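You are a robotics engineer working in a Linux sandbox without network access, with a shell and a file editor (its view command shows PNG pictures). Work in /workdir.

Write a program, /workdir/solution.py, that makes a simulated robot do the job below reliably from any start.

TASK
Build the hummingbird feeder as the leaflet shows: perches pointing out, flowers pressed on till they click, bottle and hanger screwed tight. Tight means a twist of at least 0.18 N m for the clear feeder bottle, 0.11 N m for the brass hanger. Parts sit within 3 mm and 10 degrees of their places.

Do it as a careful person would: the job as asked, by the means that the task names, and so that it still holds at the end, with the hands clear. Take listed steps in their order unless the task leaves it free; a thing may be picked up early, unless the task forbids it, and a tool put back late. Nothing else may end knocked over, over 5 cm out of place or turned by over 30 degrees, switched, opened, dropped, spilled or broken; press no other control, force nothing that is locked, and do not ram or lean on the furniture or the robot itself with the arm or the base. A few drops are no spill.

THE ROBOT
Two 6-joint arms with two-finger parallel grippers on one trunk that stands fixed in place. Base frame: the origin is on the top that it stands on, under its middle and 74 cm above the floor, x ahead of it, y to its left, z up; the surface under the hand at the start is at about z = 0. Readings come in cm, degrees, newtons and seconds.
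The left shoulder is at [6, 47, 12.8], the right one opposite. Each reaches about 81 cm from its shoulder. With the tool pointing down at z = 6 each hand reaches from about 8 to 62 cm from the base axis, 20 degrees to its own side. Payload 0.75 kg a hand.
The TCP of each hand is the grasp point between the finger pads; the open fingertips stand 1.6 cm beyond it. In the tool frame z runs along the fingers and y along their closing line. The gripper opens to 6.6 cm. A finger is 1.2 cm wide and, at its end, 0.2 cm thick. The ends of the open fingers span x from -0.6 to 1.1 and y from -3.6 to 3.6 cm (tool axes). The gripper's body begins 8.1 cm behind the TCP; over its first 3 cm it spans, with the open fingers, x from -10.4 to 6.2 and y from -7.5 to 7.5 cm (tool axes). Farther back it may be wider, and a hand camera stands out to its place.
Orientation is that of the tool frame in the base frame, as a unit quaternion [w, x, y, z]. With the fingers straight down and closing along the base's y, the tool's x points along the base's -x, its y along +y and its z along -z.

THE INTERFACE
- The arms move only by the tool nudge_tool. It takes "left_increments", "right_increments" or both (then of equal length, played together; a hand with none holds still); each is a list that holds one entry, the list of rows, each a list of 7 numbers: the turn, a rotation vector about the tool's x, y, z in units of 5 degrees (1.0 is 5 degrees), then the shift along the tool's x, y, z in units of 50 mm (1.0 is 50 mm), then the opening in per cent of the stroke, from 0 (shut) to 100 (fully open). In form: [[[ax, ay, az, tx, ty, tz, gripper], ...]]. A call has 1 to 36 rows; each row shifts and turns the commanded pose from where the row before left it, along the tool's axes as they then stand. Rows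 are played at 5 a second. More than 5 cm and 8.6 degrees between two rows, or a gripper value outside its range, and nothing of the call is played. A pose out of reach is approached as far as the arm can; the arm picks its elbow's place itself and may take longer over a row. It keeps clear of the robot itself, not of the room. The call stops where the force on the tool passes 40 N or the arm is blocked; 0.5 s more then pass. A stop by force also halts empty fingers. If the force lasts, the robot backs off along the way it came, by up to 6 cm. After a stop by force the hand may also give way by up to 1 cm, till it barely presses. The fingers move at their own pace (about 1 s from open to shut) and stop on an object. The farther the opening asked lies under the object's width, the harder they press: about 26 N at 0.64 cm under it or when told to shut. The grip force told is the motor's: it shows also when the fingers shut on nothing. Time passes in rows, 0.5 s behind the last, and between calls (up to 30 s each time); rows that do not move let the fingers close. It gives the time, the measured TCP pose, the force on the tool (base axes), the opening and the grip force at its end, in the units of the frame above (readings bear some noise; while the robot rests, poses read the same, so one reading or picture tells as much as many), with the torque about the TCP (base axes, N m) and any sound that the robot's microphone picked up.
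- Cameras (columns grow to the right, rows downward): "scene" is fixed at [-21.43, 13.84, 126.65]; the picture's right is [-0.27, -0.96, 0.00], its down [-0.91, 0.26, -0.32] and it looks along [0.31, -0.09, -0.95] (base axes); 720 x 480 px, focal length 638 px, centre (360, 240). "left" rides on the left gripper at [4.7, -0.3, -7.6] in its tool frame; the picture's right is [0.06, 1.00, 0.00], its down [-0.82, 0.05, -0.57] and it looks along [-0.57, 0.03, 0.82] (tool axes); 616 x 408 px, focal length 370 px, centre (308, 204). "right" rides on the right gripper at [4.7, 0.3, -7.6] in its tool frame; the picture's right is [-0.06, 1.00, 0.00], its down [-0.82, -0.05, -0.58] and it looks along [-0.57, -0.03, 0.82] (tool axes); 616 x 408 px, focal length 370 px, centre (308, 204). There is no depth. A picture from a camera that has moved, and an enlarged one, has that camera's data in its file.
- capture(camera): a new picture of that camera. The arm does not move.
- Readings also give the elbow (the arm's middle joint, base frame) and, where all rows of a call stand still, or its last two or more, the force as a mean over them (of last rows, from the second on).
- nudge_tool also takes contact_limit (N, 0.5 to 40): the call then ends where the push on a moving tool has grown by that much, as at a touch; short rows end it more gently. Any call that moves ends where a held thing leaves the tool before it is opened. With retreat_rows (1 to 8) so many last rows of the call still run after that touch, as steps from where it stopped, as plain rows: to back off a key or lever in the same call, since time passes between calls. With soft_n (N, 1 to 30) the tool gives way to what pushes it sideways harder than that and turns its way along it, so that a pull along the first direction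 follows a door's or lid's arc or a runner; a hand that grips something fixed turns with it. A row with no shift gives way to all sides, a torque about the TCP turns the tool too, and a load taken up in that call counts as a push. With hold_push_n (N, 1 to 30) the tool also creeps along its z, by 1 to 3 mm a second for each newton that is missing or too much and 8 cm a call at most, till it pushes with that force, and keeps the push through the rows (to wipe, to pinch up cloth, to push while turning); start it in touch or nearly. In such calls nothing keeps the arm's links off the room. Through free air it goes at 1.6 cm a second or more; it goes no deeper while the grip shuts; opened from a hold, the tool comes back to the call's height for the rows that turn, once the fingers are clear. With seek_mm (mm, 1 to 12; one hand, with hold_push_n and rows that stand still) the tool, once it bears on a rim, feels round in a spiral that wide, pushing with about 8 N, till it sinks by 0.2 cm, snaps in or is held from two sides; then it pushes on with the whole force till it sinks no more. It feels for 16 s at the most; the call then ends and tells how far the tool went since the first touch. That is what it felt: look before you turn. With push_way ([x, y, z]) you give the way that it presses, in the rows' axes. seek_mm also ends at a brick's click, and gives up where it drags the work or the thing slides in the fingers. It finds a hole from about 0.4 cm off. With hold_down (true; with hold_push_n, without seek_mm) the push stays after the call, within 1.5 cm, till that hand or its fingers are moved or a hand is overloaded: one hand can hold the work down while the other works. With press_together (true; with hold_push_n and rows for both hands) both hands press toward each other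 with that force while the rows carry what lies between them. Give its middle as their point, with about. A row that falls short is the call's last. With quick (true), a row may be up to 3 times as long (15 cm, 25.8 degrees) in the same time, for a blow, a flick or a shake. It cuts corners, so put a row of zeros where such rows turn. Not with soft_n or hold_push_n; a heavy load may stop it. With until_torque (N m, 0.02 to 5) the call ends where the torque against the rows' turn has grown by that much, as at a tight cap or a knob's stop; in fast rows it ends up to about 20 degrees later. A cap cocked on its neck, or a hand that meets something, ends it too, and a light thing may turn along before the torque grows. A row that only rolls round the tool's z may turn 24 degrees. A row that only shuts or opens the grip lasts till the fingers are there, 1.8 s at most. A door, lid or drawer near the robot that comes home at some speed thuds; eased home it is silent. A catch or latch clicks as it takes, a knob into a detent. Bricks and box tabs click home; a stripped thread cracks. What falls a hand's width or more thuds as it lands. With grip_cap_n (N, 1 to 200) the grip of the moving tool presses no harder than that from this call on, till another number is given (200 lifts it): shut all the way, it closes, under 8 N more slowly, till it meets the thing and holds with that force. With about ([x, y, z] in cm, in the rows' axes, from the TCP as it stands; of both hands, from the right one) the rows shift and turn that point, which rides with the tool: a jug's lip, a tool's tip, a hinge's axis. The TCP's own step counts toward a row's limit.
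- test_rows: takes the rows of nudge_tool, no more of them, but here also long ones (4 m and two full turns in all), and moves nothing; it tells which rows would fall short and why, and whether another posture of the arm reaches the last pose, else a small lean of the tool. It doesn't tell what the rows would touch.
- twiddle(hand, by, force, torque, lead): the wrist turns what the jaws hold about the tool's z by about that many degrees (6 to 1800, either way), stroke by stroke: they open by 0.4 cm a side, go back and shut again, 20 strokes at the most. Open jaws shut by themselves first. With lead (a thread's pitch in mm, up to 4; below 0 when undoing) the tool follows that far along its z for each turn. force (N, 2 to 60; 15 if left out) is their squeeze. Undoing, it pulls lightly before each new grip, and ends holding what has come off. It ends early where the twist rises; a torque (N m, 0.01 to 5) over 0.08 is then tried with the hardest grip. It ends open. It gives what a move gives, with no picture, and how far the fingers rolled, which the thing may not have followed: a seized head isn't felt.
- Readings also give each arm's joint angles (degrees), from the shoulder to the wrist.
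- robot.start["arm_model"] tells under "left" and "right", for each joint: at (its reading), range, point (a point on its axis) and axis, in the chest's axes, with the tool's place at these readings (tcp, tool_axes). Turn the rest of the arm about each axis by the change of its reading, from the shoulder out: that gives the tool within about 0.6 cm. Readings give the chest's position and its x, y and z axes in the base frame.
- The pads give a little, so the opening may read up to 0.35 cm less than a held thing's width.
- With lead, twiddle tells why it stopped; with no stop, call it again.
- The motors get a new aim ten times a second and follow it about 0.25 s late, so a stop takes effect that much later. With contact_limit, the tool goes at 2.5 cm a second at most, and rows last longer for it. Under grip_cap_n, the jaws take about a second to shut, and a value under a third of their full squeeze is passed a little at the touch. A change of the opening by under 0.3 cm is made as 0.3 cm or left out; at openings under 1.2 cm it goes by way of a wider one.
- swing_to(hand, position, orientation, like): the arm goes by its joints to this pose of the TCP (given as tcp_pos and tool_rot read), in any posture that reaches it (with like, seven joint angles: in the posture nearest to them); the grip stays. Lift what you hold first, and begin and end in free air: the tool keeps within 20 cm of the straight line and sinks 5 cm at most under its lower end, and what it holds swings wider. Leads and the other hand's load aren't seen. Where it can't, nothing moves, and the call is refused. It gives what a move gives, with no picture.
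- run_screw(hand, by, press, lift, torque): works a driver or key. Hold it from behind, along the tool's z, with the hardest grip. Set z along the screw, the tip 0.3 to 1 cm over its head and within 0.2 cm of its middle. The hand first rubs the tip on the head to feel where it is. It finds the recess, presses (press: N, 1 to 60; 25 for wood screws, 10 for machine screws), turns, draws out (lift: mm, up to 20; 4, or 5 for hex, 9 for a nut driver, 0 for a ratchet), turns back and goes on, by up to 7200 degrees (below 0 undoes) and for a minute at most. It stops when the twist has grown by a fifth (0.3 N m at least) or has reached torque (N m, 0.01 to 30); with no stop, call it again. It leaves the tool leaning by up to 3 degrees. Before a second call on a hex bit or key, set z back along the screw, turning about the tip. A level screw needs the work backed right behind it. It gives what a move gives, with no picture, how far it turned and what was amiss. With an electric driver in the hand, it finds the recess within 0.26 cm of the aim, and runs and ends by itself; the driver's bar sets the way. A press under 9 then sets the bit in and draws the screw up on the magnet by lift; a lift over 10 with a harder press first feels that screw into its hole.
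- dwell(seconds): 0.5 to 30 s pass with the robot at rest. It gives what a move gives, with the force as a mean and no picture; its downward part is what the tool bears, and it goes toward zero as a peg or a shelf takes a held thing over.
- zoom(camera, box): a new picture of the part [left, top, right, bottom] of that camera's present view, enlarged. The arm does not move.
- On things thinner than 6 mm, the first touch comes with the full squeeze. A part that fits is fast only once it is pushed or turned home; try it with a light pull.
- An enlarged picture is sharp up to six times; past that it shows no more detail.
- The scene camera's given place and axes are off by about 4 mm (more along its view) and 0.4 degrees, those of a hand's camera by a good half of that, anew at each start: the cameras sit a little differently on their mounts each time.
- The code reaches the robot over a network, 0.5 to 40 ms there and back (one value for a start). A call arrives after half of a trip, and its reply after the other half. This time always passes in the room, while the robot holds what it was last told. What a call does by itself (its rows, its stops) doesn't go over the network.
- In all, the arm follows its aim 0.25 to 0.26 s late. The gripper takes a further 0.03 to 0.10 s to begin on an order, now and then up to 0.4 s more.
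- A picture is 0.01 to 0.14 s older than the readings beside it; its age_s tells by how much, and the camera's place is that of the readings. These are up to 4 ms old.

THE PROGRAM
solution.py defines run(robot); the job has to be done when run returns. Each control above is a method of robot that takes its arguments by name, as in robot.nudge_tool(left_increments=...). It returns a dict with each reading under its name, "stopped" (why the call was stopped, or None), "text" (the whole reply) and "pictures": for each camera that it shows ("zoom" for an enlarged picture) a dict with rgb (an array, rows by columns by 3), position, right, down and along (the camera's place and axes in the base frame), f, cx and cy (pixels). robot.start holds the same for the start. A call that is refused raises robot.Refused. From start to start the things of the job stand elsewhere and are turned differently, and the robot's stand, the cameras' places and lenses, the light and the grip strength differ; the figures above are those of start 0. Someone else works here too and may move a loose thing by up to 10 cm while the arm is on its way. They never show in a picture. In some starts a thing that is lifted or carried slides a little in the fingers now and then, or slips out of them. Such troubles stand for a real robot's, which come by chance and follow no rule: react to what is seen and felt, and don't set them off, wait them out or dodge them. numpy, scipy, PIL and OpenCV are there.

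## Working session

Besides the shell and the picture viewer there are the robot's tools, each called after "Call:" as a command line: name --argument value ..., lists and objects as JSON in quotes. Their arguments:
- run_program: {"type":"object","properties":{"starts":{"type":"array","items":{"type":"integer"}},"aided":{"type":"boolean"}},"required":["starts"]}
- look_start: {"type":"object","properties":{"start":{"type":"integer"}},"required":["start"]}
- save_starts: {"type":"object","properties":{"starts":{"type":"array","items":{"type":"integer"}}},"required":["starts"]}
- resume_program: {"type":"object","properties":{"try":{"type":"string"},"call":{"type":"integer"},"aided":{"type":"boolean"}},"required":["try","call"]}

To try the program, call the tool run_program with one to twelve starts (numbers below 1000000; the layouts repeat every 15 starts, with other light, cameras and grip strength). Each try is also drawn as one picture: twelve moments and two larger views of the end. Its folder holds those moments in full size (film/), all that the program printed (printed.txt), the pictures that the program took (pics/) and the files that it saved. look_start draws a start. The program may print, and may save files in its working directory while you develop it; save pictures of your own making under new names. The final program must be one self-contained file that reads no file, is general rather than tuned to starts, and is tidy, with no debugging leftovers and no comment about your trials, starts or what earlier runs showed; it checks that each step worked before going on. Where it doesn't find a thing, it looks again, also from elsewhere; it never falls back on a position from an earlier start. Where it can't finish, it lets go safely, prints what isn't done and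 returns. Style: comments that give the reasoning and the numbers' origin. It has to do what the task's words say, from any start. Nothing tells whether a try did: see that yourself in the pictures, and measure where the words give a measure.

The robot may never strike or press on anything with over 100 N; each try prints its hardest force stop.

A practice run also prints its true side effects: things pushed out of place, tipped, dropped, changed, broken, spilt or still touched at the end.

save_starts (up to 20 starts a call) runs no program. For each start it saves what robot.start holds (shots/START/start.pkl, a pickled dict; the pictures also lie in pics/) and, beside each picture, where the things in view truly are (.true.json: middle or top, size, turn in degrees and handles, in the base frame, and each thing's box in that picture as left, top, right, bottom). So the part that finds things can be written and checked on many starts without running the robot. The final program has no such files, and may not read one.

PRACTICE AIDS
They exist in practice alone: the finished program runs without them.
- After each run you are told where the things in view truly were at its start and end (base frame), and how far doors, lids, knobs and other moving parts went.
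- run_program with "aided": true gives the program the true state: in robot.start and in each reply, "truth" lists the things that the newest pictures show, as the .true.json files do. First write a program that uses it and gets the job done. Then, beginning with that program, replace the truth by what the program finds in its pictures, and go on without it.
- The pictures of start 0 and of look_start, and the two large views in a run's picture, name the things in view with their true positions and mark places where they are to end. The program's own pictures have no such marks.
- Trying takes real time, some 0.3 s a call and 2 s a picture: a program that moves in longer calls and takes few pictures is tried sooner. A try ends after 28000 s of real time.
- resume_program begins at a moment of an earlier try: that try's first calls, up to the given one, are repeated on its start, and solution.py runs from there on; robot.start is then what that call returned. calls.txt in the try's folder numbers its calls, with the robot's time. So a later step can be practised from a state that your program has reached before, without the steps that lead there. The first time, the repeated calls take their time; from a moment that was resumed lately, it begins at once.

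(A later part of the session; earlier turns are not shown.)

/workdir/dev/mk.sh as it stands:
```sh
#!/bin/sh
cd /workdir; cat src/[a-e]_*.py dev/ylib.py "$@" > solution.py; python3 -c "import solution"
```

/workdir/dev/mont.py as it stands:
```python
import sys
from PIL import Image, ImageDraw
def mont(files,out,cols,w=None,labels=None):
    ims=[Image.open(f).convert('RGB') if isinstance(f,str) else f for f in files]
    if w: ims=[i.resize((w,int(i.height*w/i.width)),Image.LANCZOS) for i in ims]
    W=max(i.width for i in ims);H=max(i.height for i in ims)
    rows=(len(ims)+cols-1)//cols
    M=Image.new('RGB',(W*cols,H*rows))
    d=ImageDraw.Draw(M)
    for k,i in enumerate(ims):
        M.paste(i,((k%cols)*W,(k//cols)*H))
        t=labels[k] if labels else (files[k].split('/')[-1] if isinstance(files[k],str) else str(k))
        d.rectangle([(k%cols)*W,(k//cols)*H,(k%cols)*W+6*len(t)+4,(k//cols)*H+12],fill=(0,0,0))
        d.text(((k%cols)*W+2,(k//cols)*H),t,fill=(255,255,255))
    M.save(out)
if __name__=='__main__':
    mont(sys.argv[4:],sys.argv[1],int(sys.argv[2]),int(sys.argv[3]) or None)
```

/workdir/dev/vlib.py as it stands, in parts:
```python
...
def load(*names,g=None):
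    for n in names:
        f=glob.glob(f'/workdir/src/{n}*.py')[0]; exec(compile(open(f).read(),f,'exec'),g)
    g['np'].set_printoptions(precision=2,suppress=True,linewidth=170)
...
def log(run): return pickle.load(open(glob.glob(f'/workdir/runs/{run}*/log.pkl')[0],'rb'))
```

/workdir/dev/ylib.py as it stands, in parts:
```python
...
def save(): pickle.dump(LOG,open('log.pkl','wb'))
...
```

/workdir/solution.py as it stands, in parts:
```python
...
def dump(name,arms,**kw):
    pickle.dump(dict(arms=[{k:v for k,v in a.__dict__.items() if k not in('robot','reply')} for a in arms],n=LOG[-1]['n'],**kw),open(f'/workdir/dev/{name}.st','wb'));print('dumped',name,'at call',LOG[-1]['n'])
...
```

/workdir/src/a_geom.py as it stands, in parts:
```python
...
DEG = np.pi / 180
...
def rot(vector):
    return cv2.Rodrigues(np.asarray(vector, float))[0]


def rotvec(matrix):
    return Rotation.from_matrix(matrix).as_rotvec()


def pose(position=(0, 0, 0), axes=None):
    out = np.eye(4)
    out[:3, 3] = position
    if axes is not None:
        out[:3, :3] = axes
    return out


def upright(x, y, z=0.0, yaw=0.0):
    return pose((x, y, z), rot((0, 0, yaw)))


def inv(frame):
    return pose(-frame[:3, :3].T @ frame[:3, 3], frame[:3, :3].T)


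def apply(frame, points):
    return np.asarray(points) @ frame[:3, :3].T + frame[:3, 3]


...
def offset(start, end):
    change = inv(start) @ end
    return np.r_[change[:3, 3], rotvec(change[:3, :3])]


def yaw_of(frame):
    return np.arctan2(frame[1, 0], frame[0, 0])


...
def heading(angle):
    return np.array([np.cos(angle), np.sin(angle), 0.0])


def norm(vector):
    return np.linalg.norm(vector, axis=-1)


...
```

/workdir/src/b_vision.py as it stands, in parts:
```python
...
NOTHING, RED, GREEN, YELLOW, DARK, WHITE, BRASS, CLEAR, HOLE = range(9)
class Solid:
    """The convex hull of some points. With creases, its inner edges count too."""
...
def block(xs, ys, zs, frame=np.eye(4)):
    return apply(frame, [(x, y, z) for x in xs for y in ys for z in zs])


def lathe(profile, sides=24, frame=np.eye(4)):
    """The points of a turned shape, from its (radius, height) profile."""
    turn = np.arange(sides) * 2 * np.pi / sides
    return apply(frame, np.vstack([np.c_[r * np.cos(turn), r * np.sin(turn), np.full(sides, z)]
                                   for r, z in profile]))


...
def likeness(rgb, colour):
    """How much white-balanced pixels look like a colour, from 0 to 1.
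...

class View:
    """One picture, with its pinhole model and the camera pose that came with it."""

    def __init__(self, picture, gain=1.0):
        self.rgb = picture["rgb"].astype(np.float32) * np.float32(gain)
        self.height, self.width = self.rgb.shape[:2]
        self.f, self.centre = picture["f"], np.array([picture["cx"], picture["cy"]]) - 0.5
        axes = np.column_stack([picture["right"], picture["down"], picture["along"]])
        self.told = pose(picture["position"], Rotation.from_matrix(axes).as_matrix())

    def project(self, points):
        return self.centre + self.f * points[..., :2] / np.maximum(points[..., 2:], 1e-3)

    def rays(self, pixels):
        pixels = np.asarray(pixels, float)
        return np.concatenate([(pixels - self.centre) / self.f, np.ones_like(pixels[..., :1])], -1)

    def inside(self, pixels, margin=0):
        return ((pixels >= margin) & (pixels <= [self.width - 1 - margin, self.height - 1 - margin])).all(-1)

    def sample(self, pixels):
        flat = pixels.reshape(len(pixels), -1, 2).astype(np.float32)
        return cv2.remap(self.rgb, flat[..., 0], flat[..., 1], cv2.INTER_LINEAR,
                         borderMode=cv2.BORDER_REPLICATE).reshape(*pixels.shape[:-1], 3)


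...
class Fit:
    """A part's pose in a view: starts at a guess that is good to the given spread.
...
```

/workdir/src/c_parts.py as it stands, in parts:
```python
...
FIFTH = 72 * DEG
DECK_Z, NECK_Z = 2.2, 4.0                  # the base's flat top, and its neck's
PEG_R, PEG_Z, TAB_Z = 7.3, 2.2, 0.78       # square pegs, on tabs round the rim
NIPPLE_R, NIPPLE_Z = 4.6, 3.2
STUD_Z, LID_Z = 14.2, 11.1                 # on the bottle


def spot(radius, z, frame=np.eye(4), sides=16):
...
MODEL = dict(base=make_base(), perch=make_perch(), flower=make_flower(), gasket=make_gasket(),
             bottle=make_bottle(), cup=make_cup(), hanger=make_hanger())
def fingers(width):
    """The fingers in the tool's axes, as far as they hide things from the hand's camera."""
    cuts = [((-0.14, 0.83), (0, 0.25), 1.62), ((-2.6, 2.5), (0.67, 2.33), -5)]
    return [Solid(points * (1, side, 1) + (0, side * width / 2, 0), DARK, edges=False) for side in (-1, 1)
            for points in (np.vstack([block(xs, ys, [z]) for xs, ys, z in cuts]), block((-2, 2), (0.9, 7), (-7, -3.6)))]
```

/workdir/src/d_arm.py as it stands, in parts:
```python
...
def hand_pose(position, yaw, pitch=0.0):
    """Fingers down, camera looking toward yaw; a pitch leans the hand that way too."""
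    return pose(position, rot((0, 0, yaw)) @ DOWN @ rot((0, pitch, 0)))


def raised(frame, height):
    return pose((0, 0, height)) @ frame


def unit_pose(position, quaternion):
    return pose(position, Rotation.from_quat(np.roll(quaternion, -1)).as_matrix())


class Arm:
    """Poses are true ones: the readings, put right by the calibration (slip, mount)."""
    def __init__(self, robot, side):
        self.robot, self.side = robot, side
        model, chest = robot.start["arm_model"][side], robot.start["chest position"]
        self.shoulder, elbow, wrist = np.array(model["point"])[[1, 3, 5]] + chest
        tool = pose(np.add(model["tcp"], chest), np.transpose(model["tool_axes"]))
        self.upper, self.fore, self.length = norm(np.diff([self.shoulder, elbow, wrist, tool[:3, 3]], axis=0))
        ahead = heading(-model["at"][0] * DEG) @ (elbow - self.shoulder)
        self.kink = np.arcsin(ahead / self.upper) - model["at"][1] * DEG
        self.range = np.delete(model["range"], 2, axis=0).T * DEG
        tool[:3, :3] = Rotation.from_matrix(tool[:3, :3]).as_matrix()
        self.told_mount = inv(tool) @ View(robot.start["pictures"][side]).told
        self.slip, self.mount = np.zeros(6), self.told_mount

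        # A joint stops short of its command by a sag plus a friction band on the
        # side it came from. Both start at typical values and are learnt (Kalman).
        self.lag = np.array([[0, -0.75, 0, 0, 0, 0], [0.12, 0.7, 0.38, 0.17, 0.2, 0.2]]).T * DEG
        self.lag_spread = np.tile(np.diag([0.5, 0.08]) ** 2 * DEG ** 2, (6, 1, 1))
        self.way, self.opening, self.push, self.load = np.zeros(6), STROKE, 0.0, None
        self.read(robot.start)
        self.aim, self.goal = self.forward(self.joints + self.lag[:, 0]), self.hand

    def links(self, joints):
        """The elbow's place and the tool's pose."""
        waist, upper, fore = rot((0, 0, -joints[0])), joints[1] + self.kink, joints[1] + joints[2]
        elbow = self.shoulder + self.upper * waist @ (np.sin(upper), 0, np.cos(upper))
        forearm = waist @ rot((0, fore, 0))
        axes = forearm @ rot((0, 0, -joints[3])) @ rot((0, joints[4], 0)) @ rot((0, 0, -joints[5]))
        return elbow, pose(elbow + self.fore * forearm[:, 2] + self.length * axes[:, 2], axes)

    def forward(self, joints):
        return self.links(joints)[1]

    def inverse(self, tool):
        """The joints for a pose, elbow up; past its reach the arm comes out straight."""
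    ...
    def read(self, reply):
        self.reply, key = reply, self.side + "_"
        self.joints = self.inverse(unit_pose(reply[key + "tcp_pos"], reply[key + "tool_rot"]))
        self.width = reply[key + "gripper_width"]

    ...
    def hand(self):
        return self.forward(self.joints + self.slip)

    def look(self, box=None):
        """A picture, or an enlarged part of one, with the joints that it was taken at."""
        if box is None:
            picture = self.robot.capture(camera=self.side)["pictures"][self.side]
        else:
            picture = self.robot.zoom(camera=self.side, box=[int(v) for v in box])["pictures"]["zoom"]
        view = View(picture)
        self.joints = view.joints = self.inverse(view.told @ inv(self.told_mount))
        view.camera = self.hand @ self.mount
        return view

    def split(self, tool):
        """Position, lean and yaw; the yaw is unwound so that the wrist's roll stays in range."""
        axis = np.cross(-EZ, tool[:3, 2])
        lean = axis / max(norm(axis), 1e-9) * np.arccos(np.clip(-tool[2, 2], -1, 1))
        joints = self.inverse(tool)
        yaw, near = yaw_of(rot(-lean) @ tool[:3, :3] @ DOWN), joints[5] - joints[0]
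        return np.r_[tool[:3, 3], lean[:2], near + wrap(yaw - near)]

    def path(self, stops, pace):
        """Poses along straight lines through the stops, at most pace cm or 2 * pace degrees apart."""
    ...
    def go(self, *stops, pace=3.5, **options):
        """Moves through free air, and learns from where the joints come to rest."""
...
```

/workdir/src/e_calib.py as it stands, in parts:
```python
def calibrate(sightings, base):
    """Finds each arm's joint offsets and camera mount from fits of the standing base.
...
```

View /workdir/dev/m1.png

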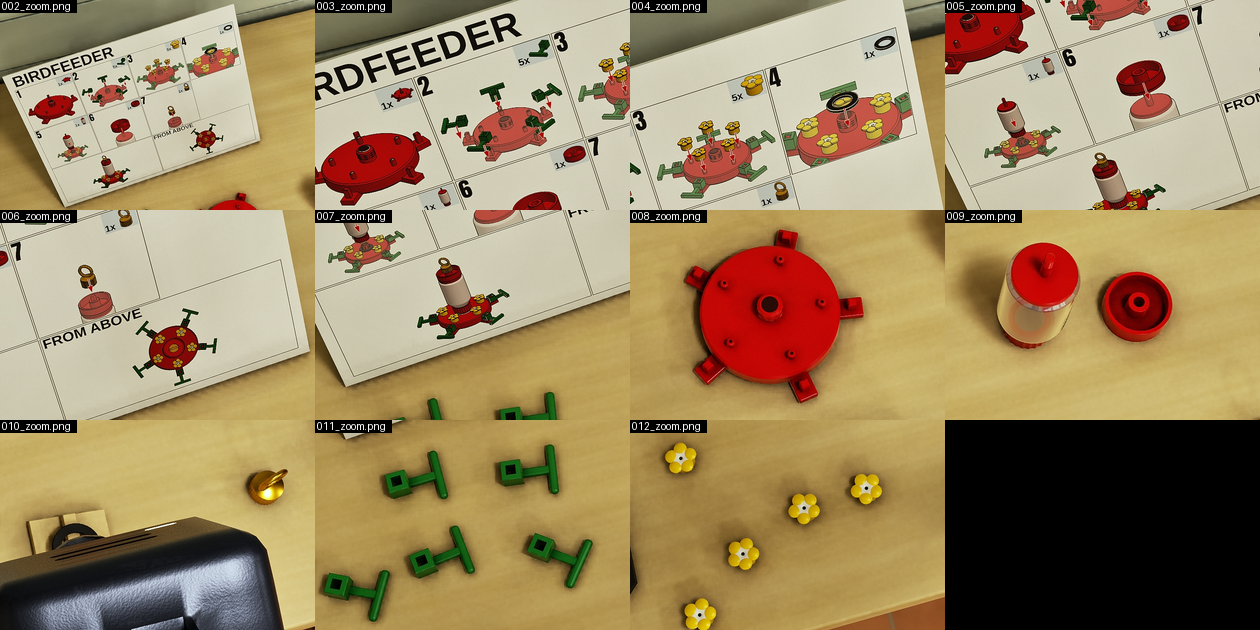

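```bash
cd /workdir; python - <<'E'
from PIL import Image
im=Image.open('runs/002_start0/pics/006_zoom.png');print(im.size)
k=im.width/315
im.crop([int(v*k) for v in (130,90,225,180)]).resize((600,570),Image.LANCZOS).save('dev/m1.png')
E
```

```text
(720, 480)
```

View /workdir/dev/m1.png

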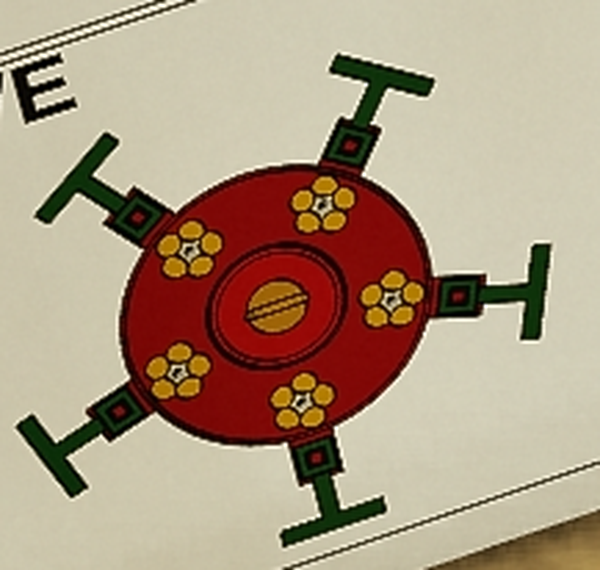

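```bash
cd /workdir
cat > dev/g6.py <<'E'
# leaflet geometry from scene pictures with truth
from vlib import *
load('a','b','c',g=globals())
import json
for s in (0,3,4,5,6,7,10):
    d=pickle.load(open(f'/workdir/shots/{s}/start.pkl','rb'));v=View(d['pictures']['scene'])
    t=[t for t in json.load(open(f'/workdir/shots/{s}/pics/000_scene.true.json'))['things'] if t['name']=='leaflet']
    if not t: continue
    t=t[0];F=upright(*t['centre'][:2],0,(t['yaw']+90)*DEG)@pose((-9.65,0,0))
    best=[]
    for lean in (24,28,32):
        board=[Solid(block((0,.2),(-21,21),(0,29.7)),WHITE)]
        G=F@pose((0,0,0.1),rot((0,lean*DEG,0)))
        f=Fit(v,board,inv(v.told)@G,[1,1,1,.02,.1,.05],reaches=(16,12,8,5,3,2.5));R=inv(F)@v.told@f.frame
        best.append((f.quality,R[:3,3],rotvec(R[:3,:3])/DEG))
    print(s,max(best,key=lambda b:b[0]))
E
cd dev; python g6.py
```

```text
0 (np.float64(0.6143488476048669), array([ 1.24, -0.54,  1.12]), array([ 0.17, 30.73,  0.03]))
3 (np.float64(0.5937840150085654), array([0.39, 0.23, 0.23]), array([ 0.04, 29.63,  0.12]))
4 (np.float64(0.9417078576666068), array([-0.83,  1.1 ,  0.81]), array([ 0.42, 30.81,  1.36]))
5 (np.float64(0.7162671560917548), array([-0.56, -0.37,  0.87]), array([ 0.4 , 30.98,  0.73]))
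6 (np.float64(0.8118173824275254), array([-0.51,  0.59,  1.01]), array([-1.26, 32.47, -1.04]))
7 (np.float64(0.5693850864409246), array([ 0.12, -0.32,  0.61]), array([-0.13, 29.58, -0.11]))
10 (np.float64(0.564482848022351), array([0.24, 0.27, 1.15]), array([ 0.06, 29.5 ,  0.22]))
```

```bash
cd /workdir; cat > src/f_room.py <<'E'


# ----------------------------------------------------------------------------
# The room: what stands where, and ways for a hand through it.
# ----------------------------------------------------------------------------

class Trouble(Exception):
    """A step did not go as planned."""


def ring_of(radius, post):
    return [(*(radius * heading(k * FIFTH))[:2], *post) for k in range(5)]


# Upright posts (x, y, radius, top) that enclose each thing, in its own axes.
POSTS = {kind: np.array(posts, float) for kind, posts in dict(
    base=[(0, 0, 6.2, DECK_Z), (0, 0, 1.15, NECK_Z), *ring_of(PEG_R, (1.3, TAB_Z)),
          *ring_of(PEG_R, (0.5, PEG_Z)), *ring_of(NIPPLE_R, (0.4, NIPPLE_Z))],
    perch=[(0, 0, 1.1, 1.6), (1.9, 0, 0.6, 0.6), *((3.14, y, 0.55, 0.75) for y in (-1.7, -0.85, 0, 0.85, 1.7))],
    flower=[(0, 0, 1.4, 1.6)], gasket=[(0, 0, 1.9, 0.4)], rest=[(0, 0, 4.3, 1.2)], cup=[(0, 0, 2.7, 2)],
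    bottle=[(0, 0, 2.8, LID_Z), (0, 0, 0.8, STUD_Z)], hanger=[(0, 0, 1.35, 4.2)]).items()}
# The robot's own mast (foot, clamp) and the feet and turrets of its arms.
FIXED = np.array([(0, 0, 5, 4), (0, 0, 4.5, 10), *((6, y, *post) for y in (47, -47) for post in ((10.3, 2), (6, 17)))])
POLE = np.array([(0, 0, 8), (-17, 0, 60)])


def filled(xs, ys, zs):
    return block(*(np.linspace(low, high, int((high - low) / 2.2) + 2) for low, high in (xs, ys, zs)))


# The gripper's rail, the mount behind it, the camera and the wrist, in the tool's axes.
BODY = np.vstack([filled((-2.7, 2.7), (-7.5, 7.5), (-11, -8.1)), filled((-10.4, -2.7), (-3, 3), (-15, -10.5)),
                  filled((2.7, 6.2), (-2.5, 2.5), (-10, -7.5)), filled((-3, 3), (-3, 3), (-22, -13))])


def hand_points(opening, load=None):
    """Points on a hand and on what it holds, each with the room (cm) that it asks for."""
    points = [np.c_[BODY, np.full(len(BODY), 0.9)]]
    for back in (0, 0.8, 1.8, 3, 4.5, 6):  # the fingers grow wider and thicker from the tip
        ys = opening / 2 + np.array([0.1 * back, 0.25 + 0.32 * back])
        finger = block(np.linspace(-0.14 - 0.37 * back, 0.81 + 0.25 * back, 3), np.r_[ys, -ys], [1.62 - back])
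        points.append(np.c_[finger, np.full(len(finger), 0.15 + 0.08 * back)])
    for x, y, radius, top in POSTS[load.kind] if load else ():
        held = lathe([(radius, z) for z in np.linspace(0, top, int(top / 3) + 2)], 8, load.frame @ pose((x, y, 0)))
        points.append(np.c_[held, np.zeros(len(held))])
    return np.vstack(points)


class Thing:
    """Its frame is in the room when loose, on the base when built in, in the tool when held."""

    def __init__(self, kind, frame):
        self.kind, self.frame = kind, frame


class Room:
    def __init__(self):
        self.base = self.leaflet = self.rest = None
        self.loose, self.built = [], []

    def posts(self, without=None):
        placed = [(thing, thing.frame) for thing in (self.base, self.rest, *self.loose) if thing]
        placed += [(thing, self.base.frame @ thing.frame) for thing in self.built]
        rows = [FIXED]
        for thing, frame in placed:
            if thing is not without:
                rows.append(np.insert(apply(frame, POSTS[thing.kind][:, [0, 1, 3]]), 2, POSTS[thing.kind][:, 2], axis=1))
        return np.vstack(rows)

    def gaps(self, points, posts):
        """How far each point is from the nearest post, the mast's pole or the leaflet."""
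        out, up = norm(points[:, None, :2] - posts[:, :2]) - posts[:, 2], points[:, 2:] - posts[:, 3]
        gap = np.where((out > 0) & (up > 0), np.hypot(out, up), np.maximum(out, up)).min(1)
        along = (POLE[1] - POLE[0]) / norm(POLE[1] - POLE[0])
        gap = np.minimum(gap, norm(np.cross(points - POLE[0], along)) - 2.3)
        if self.leaflet is not None:
            x, y, z = apply(inv(self.leaflet), points).T
            beyond = [(z - 1) * np.sin(LEAN) - x * np.cos(LEAN), -x, np.abs(y) - 21, z - 26.5, x - 19.3]
            gap = np.minimum(gap, np.max(beyond, axis=0) - 0.7)  # its place is known less well
        return gap

    def clearance(self, arm, tool, points, posts):
        """The room to spare (cm) for a hand at this pose; far below 0 if its arm can't take it."""
        joints = arm.inverse(tool) - arm.slip
        elbow = arm.links(joints)[0]
        # A nearly straight arm is weak, and an elbow that leans far back may meet a wall.
        if (((joints < arm.range[0] + 3 * DEG) | (joints > arm.range[1] - 3 * DEG)).any() or joints[2] < 24 * DEG
                or abs(elbow[1]) > abs(arm.shoulder[1]) + 10 or elbow[0] < arm.shoulder[0] - 16):
            return -10.0
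        placed = apply(tool, points[:, :3])
        table = np.where(points[:, 3] < 0.5, np.inf, placed[:, 2])  # only fingertips and loads go down to it
        return (np.minimum(self.gaps(placed, posts), table) - points[:, 3]).min()

    def route(self, arm, goal):
        """The stops of the lowest, plainest way to a pose that keeps 1.2 cm to spare, or None."""
        points, posts, start = hand_points(max(arm.opening, arm.width), arm.load), self.posts(), arm.hand
        spare = [self.clearance(arm, tool, points, posts) for tool in (start, goal)]
        if spare[1] < 0:
            return None
        need = np.minimum(np.array(spare) - 0.2, 1.2)  # less only near an end that has less itself

        def free(stops):
            tools = arm.path([start, *stops], 2.0)
            return all(self.clearance(arm, tool, points, posts) > min(
                [1.2, *(least + max(0, norm(end[:3, 3] - tool[:3, 3]) - 3) / 4 if least > -5 or end is not start
                        or norm(end[:3, 3] - tool[:3, 3]) > 6 else -11 for least, end in zip(need, (start, goal)))])
                for tool in tools[len(tools) // 2::-3] + tools)

        side = np.sign(arm.shoulder[1])
        for via in (None, (22, 24), (20, 10), (30, 36), (14, 20), (24, 0)):
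            for height in (0, 9, 13, 17, 21, 26, 31):
                above = [raised(end, max(0, height - end[2, 3])) for end in (start, goal)]
                if via is None:
                    ways = [above]
                else:
                    middle = [pose((via[0], side * via[1], max(height, 9)), end[:3, :3]) for end in (start, goal)]
                    ways = [middle, [above[0], *middle, above[1]], [above[0], *middle], [*middle, above[1]]]
                for way in ways:
                    if free([*way, goal]):
                        return [*way, goal]
        return None
E
cat > src/g_find.py <<'E'


# ----------------------------------------------------------------------------
# Finding: pictures are laid out as a plan of the table and searched for shapes.
# ----------------------------------------------------------------------------

SCALE, CORNER, EXTENT = 4, np.array([-25.0, -55.0]), (340, 440)  # px a cm, cm, px

# For each part: how many there are, the height of its foot, the colour and the
# height that it shows from above, the turn after which it looks the same again,
# and at how many turns within that its shape is tried, and then its edges.
LOOKS = dict(base=(1, 0, RED, 1.5, FIFTH, 9, 1), perch=(5, 0, GREEN, 0.7, 2 * np.pi, 24, 1),
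             flower=(5, 0, YELLOW, 1.4, FIFTH, 1, 3), gasket=(1, 1.8, DARK, 2.1, 0, 1, 1),
             bottle=(1, 0, RED, 11, 0, 1, 1), cup=(1, 0, RED, 1.4, 0, 1, 1), hanger=(1, 0, BRASS, 1.2, np.pi, 1, 6))


def balance(view):
    """The gain that gives the wooden top, which fills most of the view, its usual colour."""
    rgb = view.rgb[:view.height // 2].reshape(-1, 3)[::7] + 1
    r, g, b = rgb.T
    wood = rgb[(r > 60) & (g > 0.68 * r) & (g < r) & (b < 0.72 * g) & (b > 0.3 * g)]
    return np.array([190, 158, 86]) / np.median(wood, axis=0) if len(wood) > 1000 else None


def stencil(kind, yaw):
    """Weights on the plan that sum a part's own colour, and weights for a band round it."""
    colour, size = LOOKS[kind][2], int((POSTS[kind][:, 2] + norm(POSTS[kind][:, :2])).max() * SCALE) + 5
    top = np.zeros((2 * size + 1,) * 2, np.uint8)
    for solid in sorted(MODEL[kind], key=lambda solid: solid.points[:, 2].max()):
        if solid.colour in (colour, WHITE):
            corners = (apply(upright(0, 0, 0, yaw), solid.points)[:, :2] * SCALE + size) * 16
            cv2.fillConvexPoly(top, cv2.convexHull(corners.astype(np.int32)), int(solid.colour == colour), shift=4)
    band = cv2.dilate(top, cv2.getStructuringElement(cv2.MORPH_ELLIPSE, (9, 9))) - top
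    return np.float32(top / top.sum()), np.float32(band / band.sum())


def layer(views, colour, height):
    """How much each place on the plan, at this height, shows a colour; and whether it shows."""
    total, weight = np.zeros((2, *EXTENT[::-1]), np.float32)
    grid = np.array([[1 / SCALE, 0, CORNER[0]], [0, 1 / SCALE, CORNER[1]], [0, 0, height], [0, 0, 1]])
    for view in views:
        warp = np.array([[view.f, 0, view.centre[0]], [0, view.f, view.centre[1]], [0, 0, 1]]) @ inv(view.camera)[:3] @ grid
        depth = warp[2, 0] * np.arange(EXTENT[0]) + warp[2, 1] * np.arange(EXTENT[1])[:, None] + warp[2, 2]
        like, free = (cv2.warpPerspective(np.float32(image), warp, EXTENT, flags=cv2.INTER_LINEAR | cv2.WARP_INVERSE_MAP)
                      for image in (view.like(colour), view.free))
        free *= (depth > 4) * (depth < 70) * (30 / np.maximum(depth, 15)) ** 2  # near views count more
        total, weight = total + like * free, weight + free
    return total / np.maximum(weight, 1e-6), weight > 0.05


def candidates(views, kind):
    """Poses at which the views show something like this part, the likeliest first."""
    count, foot, colour, height, period, turns, _ = LOOKS[kind]
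    like, white = layer(views, colour, height)[0], layer(views, WHITE, height)[0]
    scores = []
    for yaw in np.arange(turns) * period / turns:
        own, band = stencil(kind, yaw)
        # White paper all round marks a drawing on the leaflet.
        scores.append(cv2.filter2D(like, -1, own - 0.7 * band) - cv2.filter2D(white, -1, 0.7 * band))
    best, turn = np.max(scores, axis=0), np.argmax(scores, axis=0)
    found = []
    while best.max() > 0.22 and len(found) < count + 3:
        row, column = np.unravel_index(best.argmax(), best.shape)
        found.append(upright(*(CORNER + np.array([column, row]) / SCALE), foot, turn[row, column] * period / turns))
        cv2.circle(best, (int(column), int(row)), int(len(own) / 2 - 3), 0, -1)
    return found


def shown(view, kind, frame):
    """The share of a part that lies in a view and is not behind the fingers."""
    points = apply(inv(view.camera) @ frame, np.vstack([solid.points[::5] for solid in MODEL[kind]]))
    pixels = view.project(points)
    columns, rows = pixels[view.inside(pixels, 2) & (points[:, 2] > 2)].astype(int).T
    return view.free[rows, columns].sum() / len(points)


def locate(view, kind, frame, spread, others=(), turns=1, reaches=(12, 8, 5, 3, 2.5)):
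    """Fits a part near a pose in the room (spread in cm and degrees); the fit's .place is its pose there."""
    eye, spread = inv(view.camera), np.array(spread) * [1, 1, 1, DEG, DEG, DEG]
    others = [view.fingers, *((MODEL[name], eye @ place) for name, place in others)]
    guesses = [frame] + [frame @ upright(0, 0, 0, k * LOOKS[kind][4] / turns) for k in range(1, turns)]
    fit = max((Fit(view, MODEL[kind], eye @ guess, spread, others, reaches) for guess in guesses),
              key=lambda fit: fit.quality)
    fit.place = view.camera @ fit.frame
    return fit


def find(views, kind):
    """The parts of a kind that stand upright in the views, the surest first."""
    fits = []
    for frame in candidates(views, kind):
        good = sorted((view for view in views if shown(view, kind, frame) > 0.8),
                      key=lambda view: norm(view.camera[:3, 3] - frame[:3, 3]))
        for view in good[:3]:
            fit = locate(view, kind, frame, (0.7, 0.7, 0.1, 0.3, 0.3, 15), turns=LOOKS[kind][6], reaches=(16, 10, 6, 3, 2.5))
            if fit.quality > 0.5 and all(norm(fit.place[:2, 3] - other.place[:2, 3]) > 1.5 for other in fits):
                fits.append(fit)
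                break
    return sorted(fits, key=lambda fit: -fit.quality)[:LOOKS[kind][0]]


def find_leaflet(views):
    """The pose of the leaflet's lower edge, x into the page: white within its rim, no white below."""
    def on_page(across, up):
        return [(v * np.sin(LEAN), u, 0.8 + v * np.cos(LEAN)) for u in across for v in up]

    row = np.linspace(-20, 20, 11)
    column = np.linspace(2, 14, 6)
    points = np.array([*on_page(row, [0.8, 3]), *on_page([-20.2, 20.2], column),
                       *on_page([-22, 22], column), *((x, u, 0) for u in row for x in (-0.8, -3))])
    sign = np.repeat([1, -1], len(points) // 2)
    centre, best = np.array([18.0, 0, 0]), 0
    for size, counts in (((2, 3, 6 * DEG), (21, 12, 30)), ((0.7, 1, 2 * DEG), (3, 3, 3)), ((0.25, 0.35, 0.7 * DEG), (3, 3, 3))):
        trials = centre + block(*(np.arange(-n, n + 1) * s for s, n in zip(size, counts)))
        trials = trials[np.cos(trials[:, 2]) * np.sign(trials[:, 0] - 15) > 0.8]  # it faces the work
        cos, sin = np.cos(trials[:, 2:]), np.sin(trials[:, 2:])
        placed = np.stack([trials[:, :1] + cos * points[:, 0] - sin * points[:, 1],
                           trials[:, 1:2] + sin * points[:, 0] + cos * points[:, 1], points[:, 2] + 0 * cos], -1)
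        total, weight = np.zeros((2, *placed.shape[:2]))
        for view in views:
            seen = apply(inv(view.camera), placed)
            pixels = view.project(seen)
            within = view.inside(pixels) & (seen[..., 2] > 5)
            columns, rows = pixels[within].astype(int).T
            weight[within] += view.free[rows, columns]
            total[within] += view.free[rows, columns] * view.like(WHITE)[rows, columns]
        white = total / (weight + 0.3)
        scores = (white * sign).sum(1) / (sign > 0).sum()
        centre, best = trials[scores.argmax()], scores.max()
    return upright(*centre[:2], 0, centre[2]) if best > 0.25 else None
E
python - <<'E'
import re
p='/workdir/src/c_parts.py';s=open(p).read()
s=s.replace('''STUD_Z, LID_Z = 14.2, 11.1                 # on the bottle
''','''STUD_Z, LID_Z = 14.2, 11.1                 # on the bottle
LEAN = 30 * DEG                            # of the leaflet, an A3 sheet on a stand
''')
open(p,'w').write(s)
p='/workdir/src/b_vision.py';s=open(p).read()
s=s.replace('''    """One picture, with its pinhole model and the camera pose that came with it."""

    def __init__(self, picture, gain=1.0):
        self.rgb = picture["rgb"].astype(np.float32) * np.float32(gain)
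''','''    """A picture from a hand's camera, with its pinhole model and the arm's state."""

    def __init__(self, picture, arm):
        self.rgb = picture["rgb"].astype(np.float32) * np.float32(arm.gain)
''').replace('''        axes = np.column_stack([picture["right"], picture["down"], picture["along"]])
        self.told = pose(picture["position"], Rotation.from_matrix(axes).as_matrix())
''','''        self.arm, self.likes = arm, {}
        self.joints = arm.inverse(told_camera(picture) @ inv(arm.told_mount))
        self.fingers = (fingers(arm.width), inv(arm.mount))
        self.free = np.ones((self.height, self.width), np.uint8)  # where the fingers hide nothing
        for solid in self.fingers[0]:
            corners = np.clip(self.project(apply(self.fingers[1], solid.points)), -2e4, 2e4)
            cv2.fillConvexPoly(self.free, cv2.convexHull(corners.astype(np.int32)), 0)
        self.free = cv2.erode(self.free, np.ones((15, 15), np.uint8))

    @property
    def camera(self):
        """Where the camera truly was, by the newest calibration."""
        return self.arm.forward(self.joints + self.arm.slip) @ self.arm.mount

    def like(self, colour):
        if colour not in self.likes:
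            self.likes[colour] = likeness(cv2.blur(self.rgb, (3, 3)), colour)
        return self.likes[colour]
''').replace('''class View:''','''def told_camera(picture):
    axes = np.column_stack([picture["right"], picture["down"], picture["along"]])
    return pose(picture["position"], Rotation.from_matrix(axes).as_matrix())


class View:''')
open(p,'w').write(s)
p='/workdir/src/d_arm.py';s=open(p).read()
s=s.replace('''View(robot.start["pictures"][side]).told
        self.slip, self.mount = np.zeros(6), self.told_mount''','''told_camera(robot.start["pictures"][side])
        self.slip, self.mount, self.gain = np.zeros(6), self.told_mount, np.ones(3)''')
a=s.index('    def look(self');b=s.index('    def split(')
s=s[:a]+'''    def look(self):
        view = View(self.robot.capture(camera=self.side)["pictures"][self.side], self)
        self.joints = view.joints
        return view

'''+s[b:]
open(p,'w').write(s)
E
python - <<'E'
import sys;sys.path.insert(0,'/workdir/dev')
from vlib import *
load('a','b','c','d',g=globals())
import types
for s in (0,1,2,3,8,20):
    d=pickle.load(open(f'/workdir/shots/{s}/start.pkl','rb'))
    for side in ('left','right'):
        A=Arm(types.SimpleNamespace(start=d),side)
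        T=unit_pose(d[side+'_tcp_pos'],d[side+'_tool_rot']);M2=inv(T)@told_camera(d['pictures'][side])
        print(s,side,A.told_mount[:3,3],Rotation.from_matrix(A.told_mount[:3,:3]).as_euler('xyz',degrees=True),M2[:3,3],Rotation.from_matrix(M2[:3,:3]).as_euler('xyz',degrees=True),d['pictures'][side]['f'],d['pictures'][side]['rgb'].shape)
print(d['pictures']['left']['position'],d['pictures']['left']['right'])
E
```

```text
0 left [ 4.67 -0.28 -7.57] [-35.04   0.01  86.5 ] [ 4.68 -0.27 -7.59] [-35.02   0.01  86.44] 370.4 (408, 616, 3)
0 right [ 4.72  0.27 -7.58] [-35.04   0.02  93.34] [ 4.73  0.27 -7.57] [-35.07   0.01  93.31] 370.4 (408, 616, 3)
1 left [ 4.66 -0.29 -7.57] [-35.17   0.05  86.63] [ 4.66 -0.29 -7.58] [-35.17   0.07  86.67] 370.4 (408, 616, 3)
1 right [ 4.74  0.22 -7.61] [-35.16   0.05  93.48] [ 4.77  0.24 -7.59] [-35.22   0.09  93.54] 370.4 (408, 616, 3)
2 left [ 4.68 -0.28 -7.57] [-35.08   0.03  86.62] [ 4.68 -0.27 -7.56] [-35.02   0.05  86.63] 370.4 (408, 616, 3)
2 right [ 4.76  0.31 -7.58] [-35.06   0.04  93.48] [ 4.76  0.31 -7.59] [-35.01   0.05  93.52] 370.4 (408, 616, 3)
3 left [ 4.75 -0.27 -7.6 ] [-35.17  -0.01  86.61] [ 4.76 -0.26 -7.57] [-35.2   -0.09  86.6 ] 370.4 (408, 616, 3)
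3 right [ 4.68  0.29 -7.62] [-35.16   0.01  93.46] [ 4.68  0.3  -7.59] [-35.18   0.02  93.5 ] 370.4 (408, 616, 3)
8 left [ 4.71 -0.33 -7.6 ] [-35.22  -0.01  86.61] [ 4.72 -0.33 -7.6 ] [-35.26  -0.03  86.54] 370.4 (408, 616, 3)
8 right [ 4.69  0.32 -7.58] [-35.22  -0.    93.45] [ 4.69  0.31 -7.57] [-35.24   0.09  93.46] 370.4 (408, 616, 3)
20 left [ 4.72 -0.29 -7.58] [-35.13  -0.06  86.5 ] [ 4.72 -0.3  -7.56] [-35.05  -0.03  86.46] 370.4 (408, 616, 3)
20 right [ 4.66  0.3  -7.58] [-35.13  -0.06  93.36] [ 4.68  0.3  -7.56] [-35.17  -0.12  93.35] 370.4 (408, 616, 3)
[21.3  38.73 41.38] [-0.06  1.    0.  ]
```

```bash
cd /workdir; python - <<'E'
import sys;sys.path.insert(0,'/workdir/dev')
from vlib import *
load('a','b','c','d',g=globals())
L=log('008')
k=0
for a,b in zip(L,L[1:]):
    if b['call']=='capture' and a['call']=='nudge_tool':
        side=b['kw']['camera'];d=a['r']
        if side=='scene': continue
        T=unit_pose(d[side+'_tcp_pos'],d[side+'_tool_rot']);M2=inv(T)@told_camera(b['r']['pictures'][side])
        print(side,M2[:3,3].round(3),Rotation.from_matrix(M2[:3,:3]).as_euler('xyz',degrees=True),d[side+'_tcp_pos'],d[side+'_tool_rot']);k+=1
        if k>9: break
print(b['r'].keys(),b['r']['text'][:300]);print({k:v for k,v in b['r']['pictures'][side].items() if k!='rgb'},[float(x) for x in b['r']['pictures'][side]['position']])
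E
```

```text
right [ 4.75  0.26 -7.6 ] [-35.04   0.02  93.35] [36.05, -44.85, 11.93] [0.0, 0.001, 1.0, 0.001]
right [ 4.74  0.26 -7.61] [-34.98   0.03  93.34] [36.03, -44.85, 11.88] [0.002, 0.001, 1.0, 0.001]
right [ 4.75  0.27 -7.6 ] [-35.04   0.04  93.34] [36.01, -44.86, 11.88] [0.001, 0.001, 1.0, 0.001]
right [ 4.72  0.28 -7.59] [-35.     0.03  93.34] [35.97, -44.87, 11.9] [0.001, 0.001, 1.0, 0.001]
right [ 4.72  0.28 -7.59] [-35.05   0.04  93.34] [35.97, -44.87, 11.9] [0.001, 0.001, 1.0, 0.001]
right [ 4.72  0.28 -7.6 ] [-35.01   0.03  93.34] [35.95, -44.87, 11.9] [0.001, 0.001, 1.0, 0.001]
right [ 4.74  0.28 -7.59] [-35.05   0.04  93.34] [35.96, -44.87, 11.91] [0.001, 0.001, 1.0, 0.001]
right [ 4.7   0.33 -7.59] [-35.08   0.03  93.47] [16.08, -0.48, 18.88] [-0.003, -0.627, 0.779, 0.002]
right [ 4.71  0.31 -7.57] [-35.21   0.    93.28] [16.72, 2.03, 18.98] [-0.029, 0.95, -0.273, 0.147]
right [ 4.67  0.24 -7.6 ] [-35.08   0.03  93.31] [19.03, 6.81, 18.35] [0.037, 0.951, 0.297, 0.083]
dict_keys(['stopped', 'text', 'taken', 'truth', 'pictures']) taken
{'position': array([21.58,  9.44, 26.49]), 'right': array([ 0.51, -0.85,  0.11]), 'down': array([-0.79, -0.41,  0.45]), 'along': array([-0.34, -0.32, -0.89]), 'f': 370.4, 'cx': 308.0, 'cy': 204.0, 'age_s': 0.1} [21.58, 9.44, 26.49]
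```

```bash
cd /workdir; python - <<'E'
p='/workdir/src/d_arm.py';s=open(p).read()
a=s.index('        tool[:3, :3] = Rotation.from_matrix(tool[:3, :3])');b=s.index('        self.slip, self.mount, self.gain')
s=s[:a]+'''        # The camera's place on the tool as the robot states it, to one more digit.
        self.sign = np.sign(self.shoulder[1])
        self.told_mount = pose((4.7, -0.28 * self.sign, -7.585),
                               rot((0, 0, (90 - 3.43 * self.sign) * DEG)) @ rot((-35.1 * DEG, 0, 0)))
'''+s[b:]
s=s.replace('''        tool = pose(np.add(model["tcp"], chest), np.transpose(model["tool_axes"]))
        self.upper, self.fore, self.length = norm(np.diff([self.shoulder, elbow, wrist, tool[:3, 3]], axis=0))''','''        tcp = np.add(model["tcp"], chest)
        self.upper, self.fore, self.length = norm(np.diff([self.shoulder, elbow, wrist, tcp], axis=0))''')
open(p,'w').write(s)
p='/workdir/src/f_room.py';s=open(p).read()
s=s.replace("        side = np.sign(arm.shoulder[1])\n","").replace("side * via[1]","arm.sign * via[1]")
open(p,'w').write(s)
E
cat > dev/z1.py <<'E'
def sight(view,W=None):
    best=None
    for c in candidates([view],'base')[:2]:
        if shown(view,'base',c)<.6: continue
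        f=locate(view,'base',c,(2,2,2,5,5,8),turns=3,reaches=(16,12,8,5,3,2.5,2.5))
        if f.quality>.4 and (best is None or f.quality>best.quality): best=f
    if best and W is not None:
        k=round((yaw_of(W)-yaw_of(best.place))/FIFTH);T=upright(0,0,0,k*FIFTH);best.frame=best.frame@T
        A=np.kron(np.eye(2),T[:3,:3].T);best.covariance=A@best.covariance@A.T
    return best
def run(robot):
    R=Spy(robot);arms=[Arm(R,s) for s in('left','right')];W=None;S=[];views=[]
    try:
        for A in arms:
            A.go(raised(A.hand,max(0,29-A.hand[2,3])),hand_pose((30,47*A.sign,30),0))
        for A in arms:
            s=A.sign
            for x,y,yaw,pitch in ((30,32,-100,10),(24,18,-160,10),(12,16,-60,15),(26,14,-15,5),(32,20,50,10),(16,8,95,15)):
                ok=A.go(hand_pose((x,s*y,29.5),s*yaw*DEG,pitch*DEG));v=A.look();tag('survey');
                if not any(u.arm is A for u in views):
                    A.gain=balance(v);print('gain',A.gain);v=A.look()
                views.append(v);f=sight(v,W)
                if not ok: show(A,'stopped')
                if f:
                    S.append((A,v.joints,f))
                    if W is None: W=upright(*f.place[:2,3],0,yaw_of(f.place))
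                print(A.side,x,y,f and '%.2f'%f.quality,end='; ')
            A.go(hand_pose((30,47*s,30),0))
        W,res=calibrate(S,W);print(res,W[:3,3])
    finally: save()
E
cat > dev/ylib.py <<'E'
import pickle,time,os
np.set_printoptions(precision=2, suppress=True, linewidth=160)
LOG=[]
def save(): pickle.dump(LOG,open('log.pkl','wb'))
class Spy:
    def __init__(s,r): s.r=r;s.start=r.start;s.Refused=r.Refused;s.n=0;s.truth=r.start.get('truth');LOG.append(dict(n=0,call='start',kw={},r=r.start))
    def __getattr__(s,name):
        def f(**kw):
            s.n+=1;out=getattr(s.r,name)(**kw)
            if 'truth' in out: s.truth=out['truth']
            LOG.append(dict(n=s.n,call=name,kw=kw,r=out));return out
        return f
def tag(t,**kw): LOG[-1]['tag']=t;LOG[-1].update(kw)
def things(R,name): return [t for t in R.truth if name in t['name']]
def ext(r):
    return ' | '.join(l for l in r['text'].split('\n') if not l.startswith(('left_','right_','chest','time','left joints','right joints')))
def show(A,t='',T=None):
    T=A.goal if T is None else T;H=A.hand;r=A.reply;k=A.side+'_'
    print(LOG[-1]['n'],t,'p',H[:3,3],'e',H[:3,3]-T[:3,3],rotvec(H[:3,:3]@T[:3,:3].T)/DEG,'F',r.get(k+'mean force',r[k+'ft_force']),'M',r[k+'moment'],'w',A.width,r[k+'grasp_force'],ext(r)[:400])
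def o6(a,b): return offset(a,b)*[10,10,10,57.3,57.3,57.3]
E
sed -i 's/\[a-e\]/[a-g]/' dev/mk.sh; dev/mk.sh dev/z1.py
```

```text
(no output)
```

Call:
run_program --starts '[0,8,13]' --aided true

```text
start 0: the program ran to its end; ended at 57 s after 30 calls; force stops 0; side effects: none; picture: runs/019_start0/film.png
truly, at the start (base frame, cm): feeder base middle [17.6, 4.3, 2.0], turned -81.0 degrees; green perch middle [18.2, 21.4, 0.8], turned -127.0 degrees; green perch middle [20.5, 30.3, 0.8], turned -82.0 degrees; green perch middle [19.7, 37.2, 0.8], turned -117.0 degrees; green perch middle [25.6, 22.0, 0.8], turned -97.0 degrees; green perch middle [27.3, 30.9, 0.8], turned -88.0 degrees; black gasket middle [4.1, -14.1, 2.0], turned -96.0 degrees; red ant guard cup middle [17.8, -24.1, 1.0], turned -79.0 degrees; yellow flower middle [4.1, 16.2, 0.8], turned -125.0 degrees; yellow flower middle [10.9, 30.8, 0.8], turned -80.0 degrees; yellow flower middle [-2.5, 32.1, 0.8], turned -96.0 degrees; yellow flower middle [3.9, 21.7, 0.8], turned -123.0 degrees; yellow flower middle [1.5, 27.5, 0.8], turned -105.0 degrees; clear feeder bottle middle [19.0, -15.3, 7.1], turned -120.0 degrees; brass hanger middle [5.0, -30.2, 2.1], turned -73.0 degrees; leaflet middle [43.6, 15.5, 13.3], turned -85.0 degrees
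truly, at the end (base frame, cm): feeder base middle [17.6, 4.3, 2.0], turned -81.0 degrees; green perch middle [18.2, 21.4, 0.8], turned -127.0 degrees; green perch middle [20.5, 30.3, 0.8], turned -82.0 degrees; green perch middle [19.7, 37.2, 0.8], turned -117.0 degrees; green perch middle [25.6, 22.0, 0.8], turned -97.0 degrees; green perch middle [27.3, 30.9, 0.8], turned -88.0 degrees; black gasket middle [4.1, -14.1, 2.0], turned -96.0 degrees; red ant guard cup middle [17.8, -24.1, 1.0], turned -79.0 degrees; yellow flower middle [4.1, 16.2, 0.8], turned -125.0 degrees; yellow flower middle [10.9, 30.8, 0.8], turned -80.0 degrees; yellow flower middle [-2.5, 32.1, 0.8], turned -96.0 degrees; yellow flower middle [3.9, 21.7, 0.8], turned -123.0 degrees; yellow flower middle [1.5, 27.5, 0.8], turned -105.0 degrees; clear feeder bottle middle [19.0, -15.3, 7.1], turned -120.0 degrees; brass hanger middle [5.0, -30.2, 2.1], turned -73.0 degrees; leaflet middle [43.6, 15.5, 13.3], turned -85.0 degrees
gain [1.09 1.08 0.99]
left 30 32 0.91; left 24 18 0.73; left 12 16 0.89; left 26 14 None; left 32 20 None; left 16 8 0.91; gain [0.95 0.9  0.79]
right 30 32 0.90; right 24 18 None; right 12 16 0.92; right 26 14 None; right 32 20 None; right 16 8 None; [0.94 1.52 0.91 0.99 0.59 0.41] [18.29  4.21  0.  ]

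start 8: the program ran to its end; ended at 57 s after 30 calls; force stops 0; side effects: none; picture: runs/019_start8/film.png
truly, at the start (base frame, cm): feeder base middle [15.5, -2.8, 2.0], turned 87.0 degrees; green perch middle [3.7, -12.3, 0.8], turned 93.0 degrees; green perch middle [11.2, -28.6, 0.8], turned 95.0 degrees; green perch middle [17.5, -38.0, 0.8], turned 105.0 degrees; green perch middle [6.8, -19.7, 0.8], turned 120.0 degrees; green perch middle [4.4, -32.5, 0.8], turned 98.0 degrees; black gasket middle [25.7, 15.6, 2.0], turned 100.0 degrees; red ant guard cup middle [20.9, 31.7, 1.0], turned 105.0 degrees; yellow flower middle [27.8, -15.4, 0.8], turned 81.0 degrees; yellow flower middle [31.4, -25.7, 0.8], turned 87.0 degrees; yellow flower middle [32.2, -20.2, 0.8], turned 95.0 degrees; yellow flower middle [17.7, -15.7, 0.8], turned 106.0 degrees; yellow flower middle [19.4, -24.4, 0.8], turned 105.0 degrees; clear feeder bottle middle [14.8, 18.3, 7.1], turned 86.0 degrees; brass hanger middle [27.4, 29.6, 2.1], turned 97.0 degrees; gasket rest middle [25.7, 15.6, 0.9], turned 100.0 degrees
truly, at the end (base frame, cm): feeder base middle [15.5, -2.8, 2.0], turned 87.0 degrees; green perch middle [3.7, -12.3, 0.8], turned 93.0 degrees; green perch middle [11.2, -28.6, 0.8], turned 95.0 degrees; green perch middle [17.5, -38.0, 0.8], turned 105.0 degrees; green perch middle [6.8, -19.7, 0.8], turned 120.0 degrees; green perch middle [4.4, -32.5, 0.8], turned 98.0 degrees; black gasket middle [25.7, 15.6, 2.0], turned 100.0 degrees; red ant guard cup middle [20.9, 31.7, 1.0], turned 105.0 degrees; yellow flower middle [27.8, -15.4, 0.8], turned 81.0 degrees; yellow flower middle [31.4, -25.7, 0.8], turned 87.0 degrees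; yellow flower middle [32.2, -20.2, 0.8], turned 95.0 degrees; yellow flower middle [17.7, -15.7, 0.8], turned 106.0 degrees; yellow flower middle [19.4, -24.4, 0.8], turned 105.0 degrees; clear feeder bottle middle [14.8, 18.3, 7.1], turned 86.0 degrees; brass hanger middle [27.4, 29.6, 2.1], turned 97.0 degrees; gasket rest middle [25.7, 15.6, 0.9], turned 100.0 degrees
gain [0.82 0.81 0.78]
left 30 32 0.88; left 24 18 0.76; left 12 16 0.90; left 26 14 None; left 32 20 None; left 16 8 None; gain [0.89 0.86 0.84]
right 30 32 0.87; right 24 18 0.86; right 12 16 0.78; right 26 14 None; right 32 20 None; right 16 8 0.90; [1.45 0.62 0.67 0.79 0.47 0.62 0.53] [14.79 -2.85  0.  ]

start 13: the program ran to its end; ended at 56 s after 30 calls; force stops 0; side effects: none; picture: runs/019_start13/film.png
truly, at the start (base frame, cm): feeder base middle [14.4, 5.9, 2.0], turned -89.0 degrees; green perch middle [27.1, 17.0, 0.8], turned -89.0 degrees; green perch middle [26.8, 34.3, 0.8], turned -72.0 degrees; clear feeder bottle middle [18.3, -7.9, 7.1], turned -91.0 degrees
truly, at the end (base frame, cm): feeder base middle [14.4, 5.9, 2.0], turned -89.0 degrees; green perch middle [16.9, 20.7, 0.8], turned -99.0 degrees; green perch middle [17.4, 29.2, 0.8], turned -107.0 degrees; green perch middle [18.1, 35.8, 0.8], turned -83.0 degrees; green perch middle [26.8, 34.3, 0.8], turned -72.0 degrees; yellow flower middle [2.3, 10.1, 0.8], turned -122.0 degrees; yellow flower middle [-0.2, 25.5, 0.8], turned -104.0 degrees; yellow flower middle [3.4, 33.6, 0.8], turned -108.0 degrees; yellow flower middle [7.3, 20.6, 0.8], turned -104.0 degrees; yellow flower middle [7.6, 26.5, 0.8], turned -82.0 degrees; clear feeder bottle middle [18.3, -7.9, 7.1], turned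 -91.0 degrees
gain [0.99 1.02 1.  ]
left 30 32 0.89; left 24 18 0.85; left 12 16 0.90; left 26 14 None; left 32 20 None; left 16 8 0.90; gain [1.07 1.02 0.96]
right 30 32 0.76; right 24 18 None; right 12 16 0.93; right 26 14 None; right 32 20 None; right 16 8 None; [0.6  0.93 0.97 0.94 0.5  0.58] [15.06  5.51  0.  ]
```

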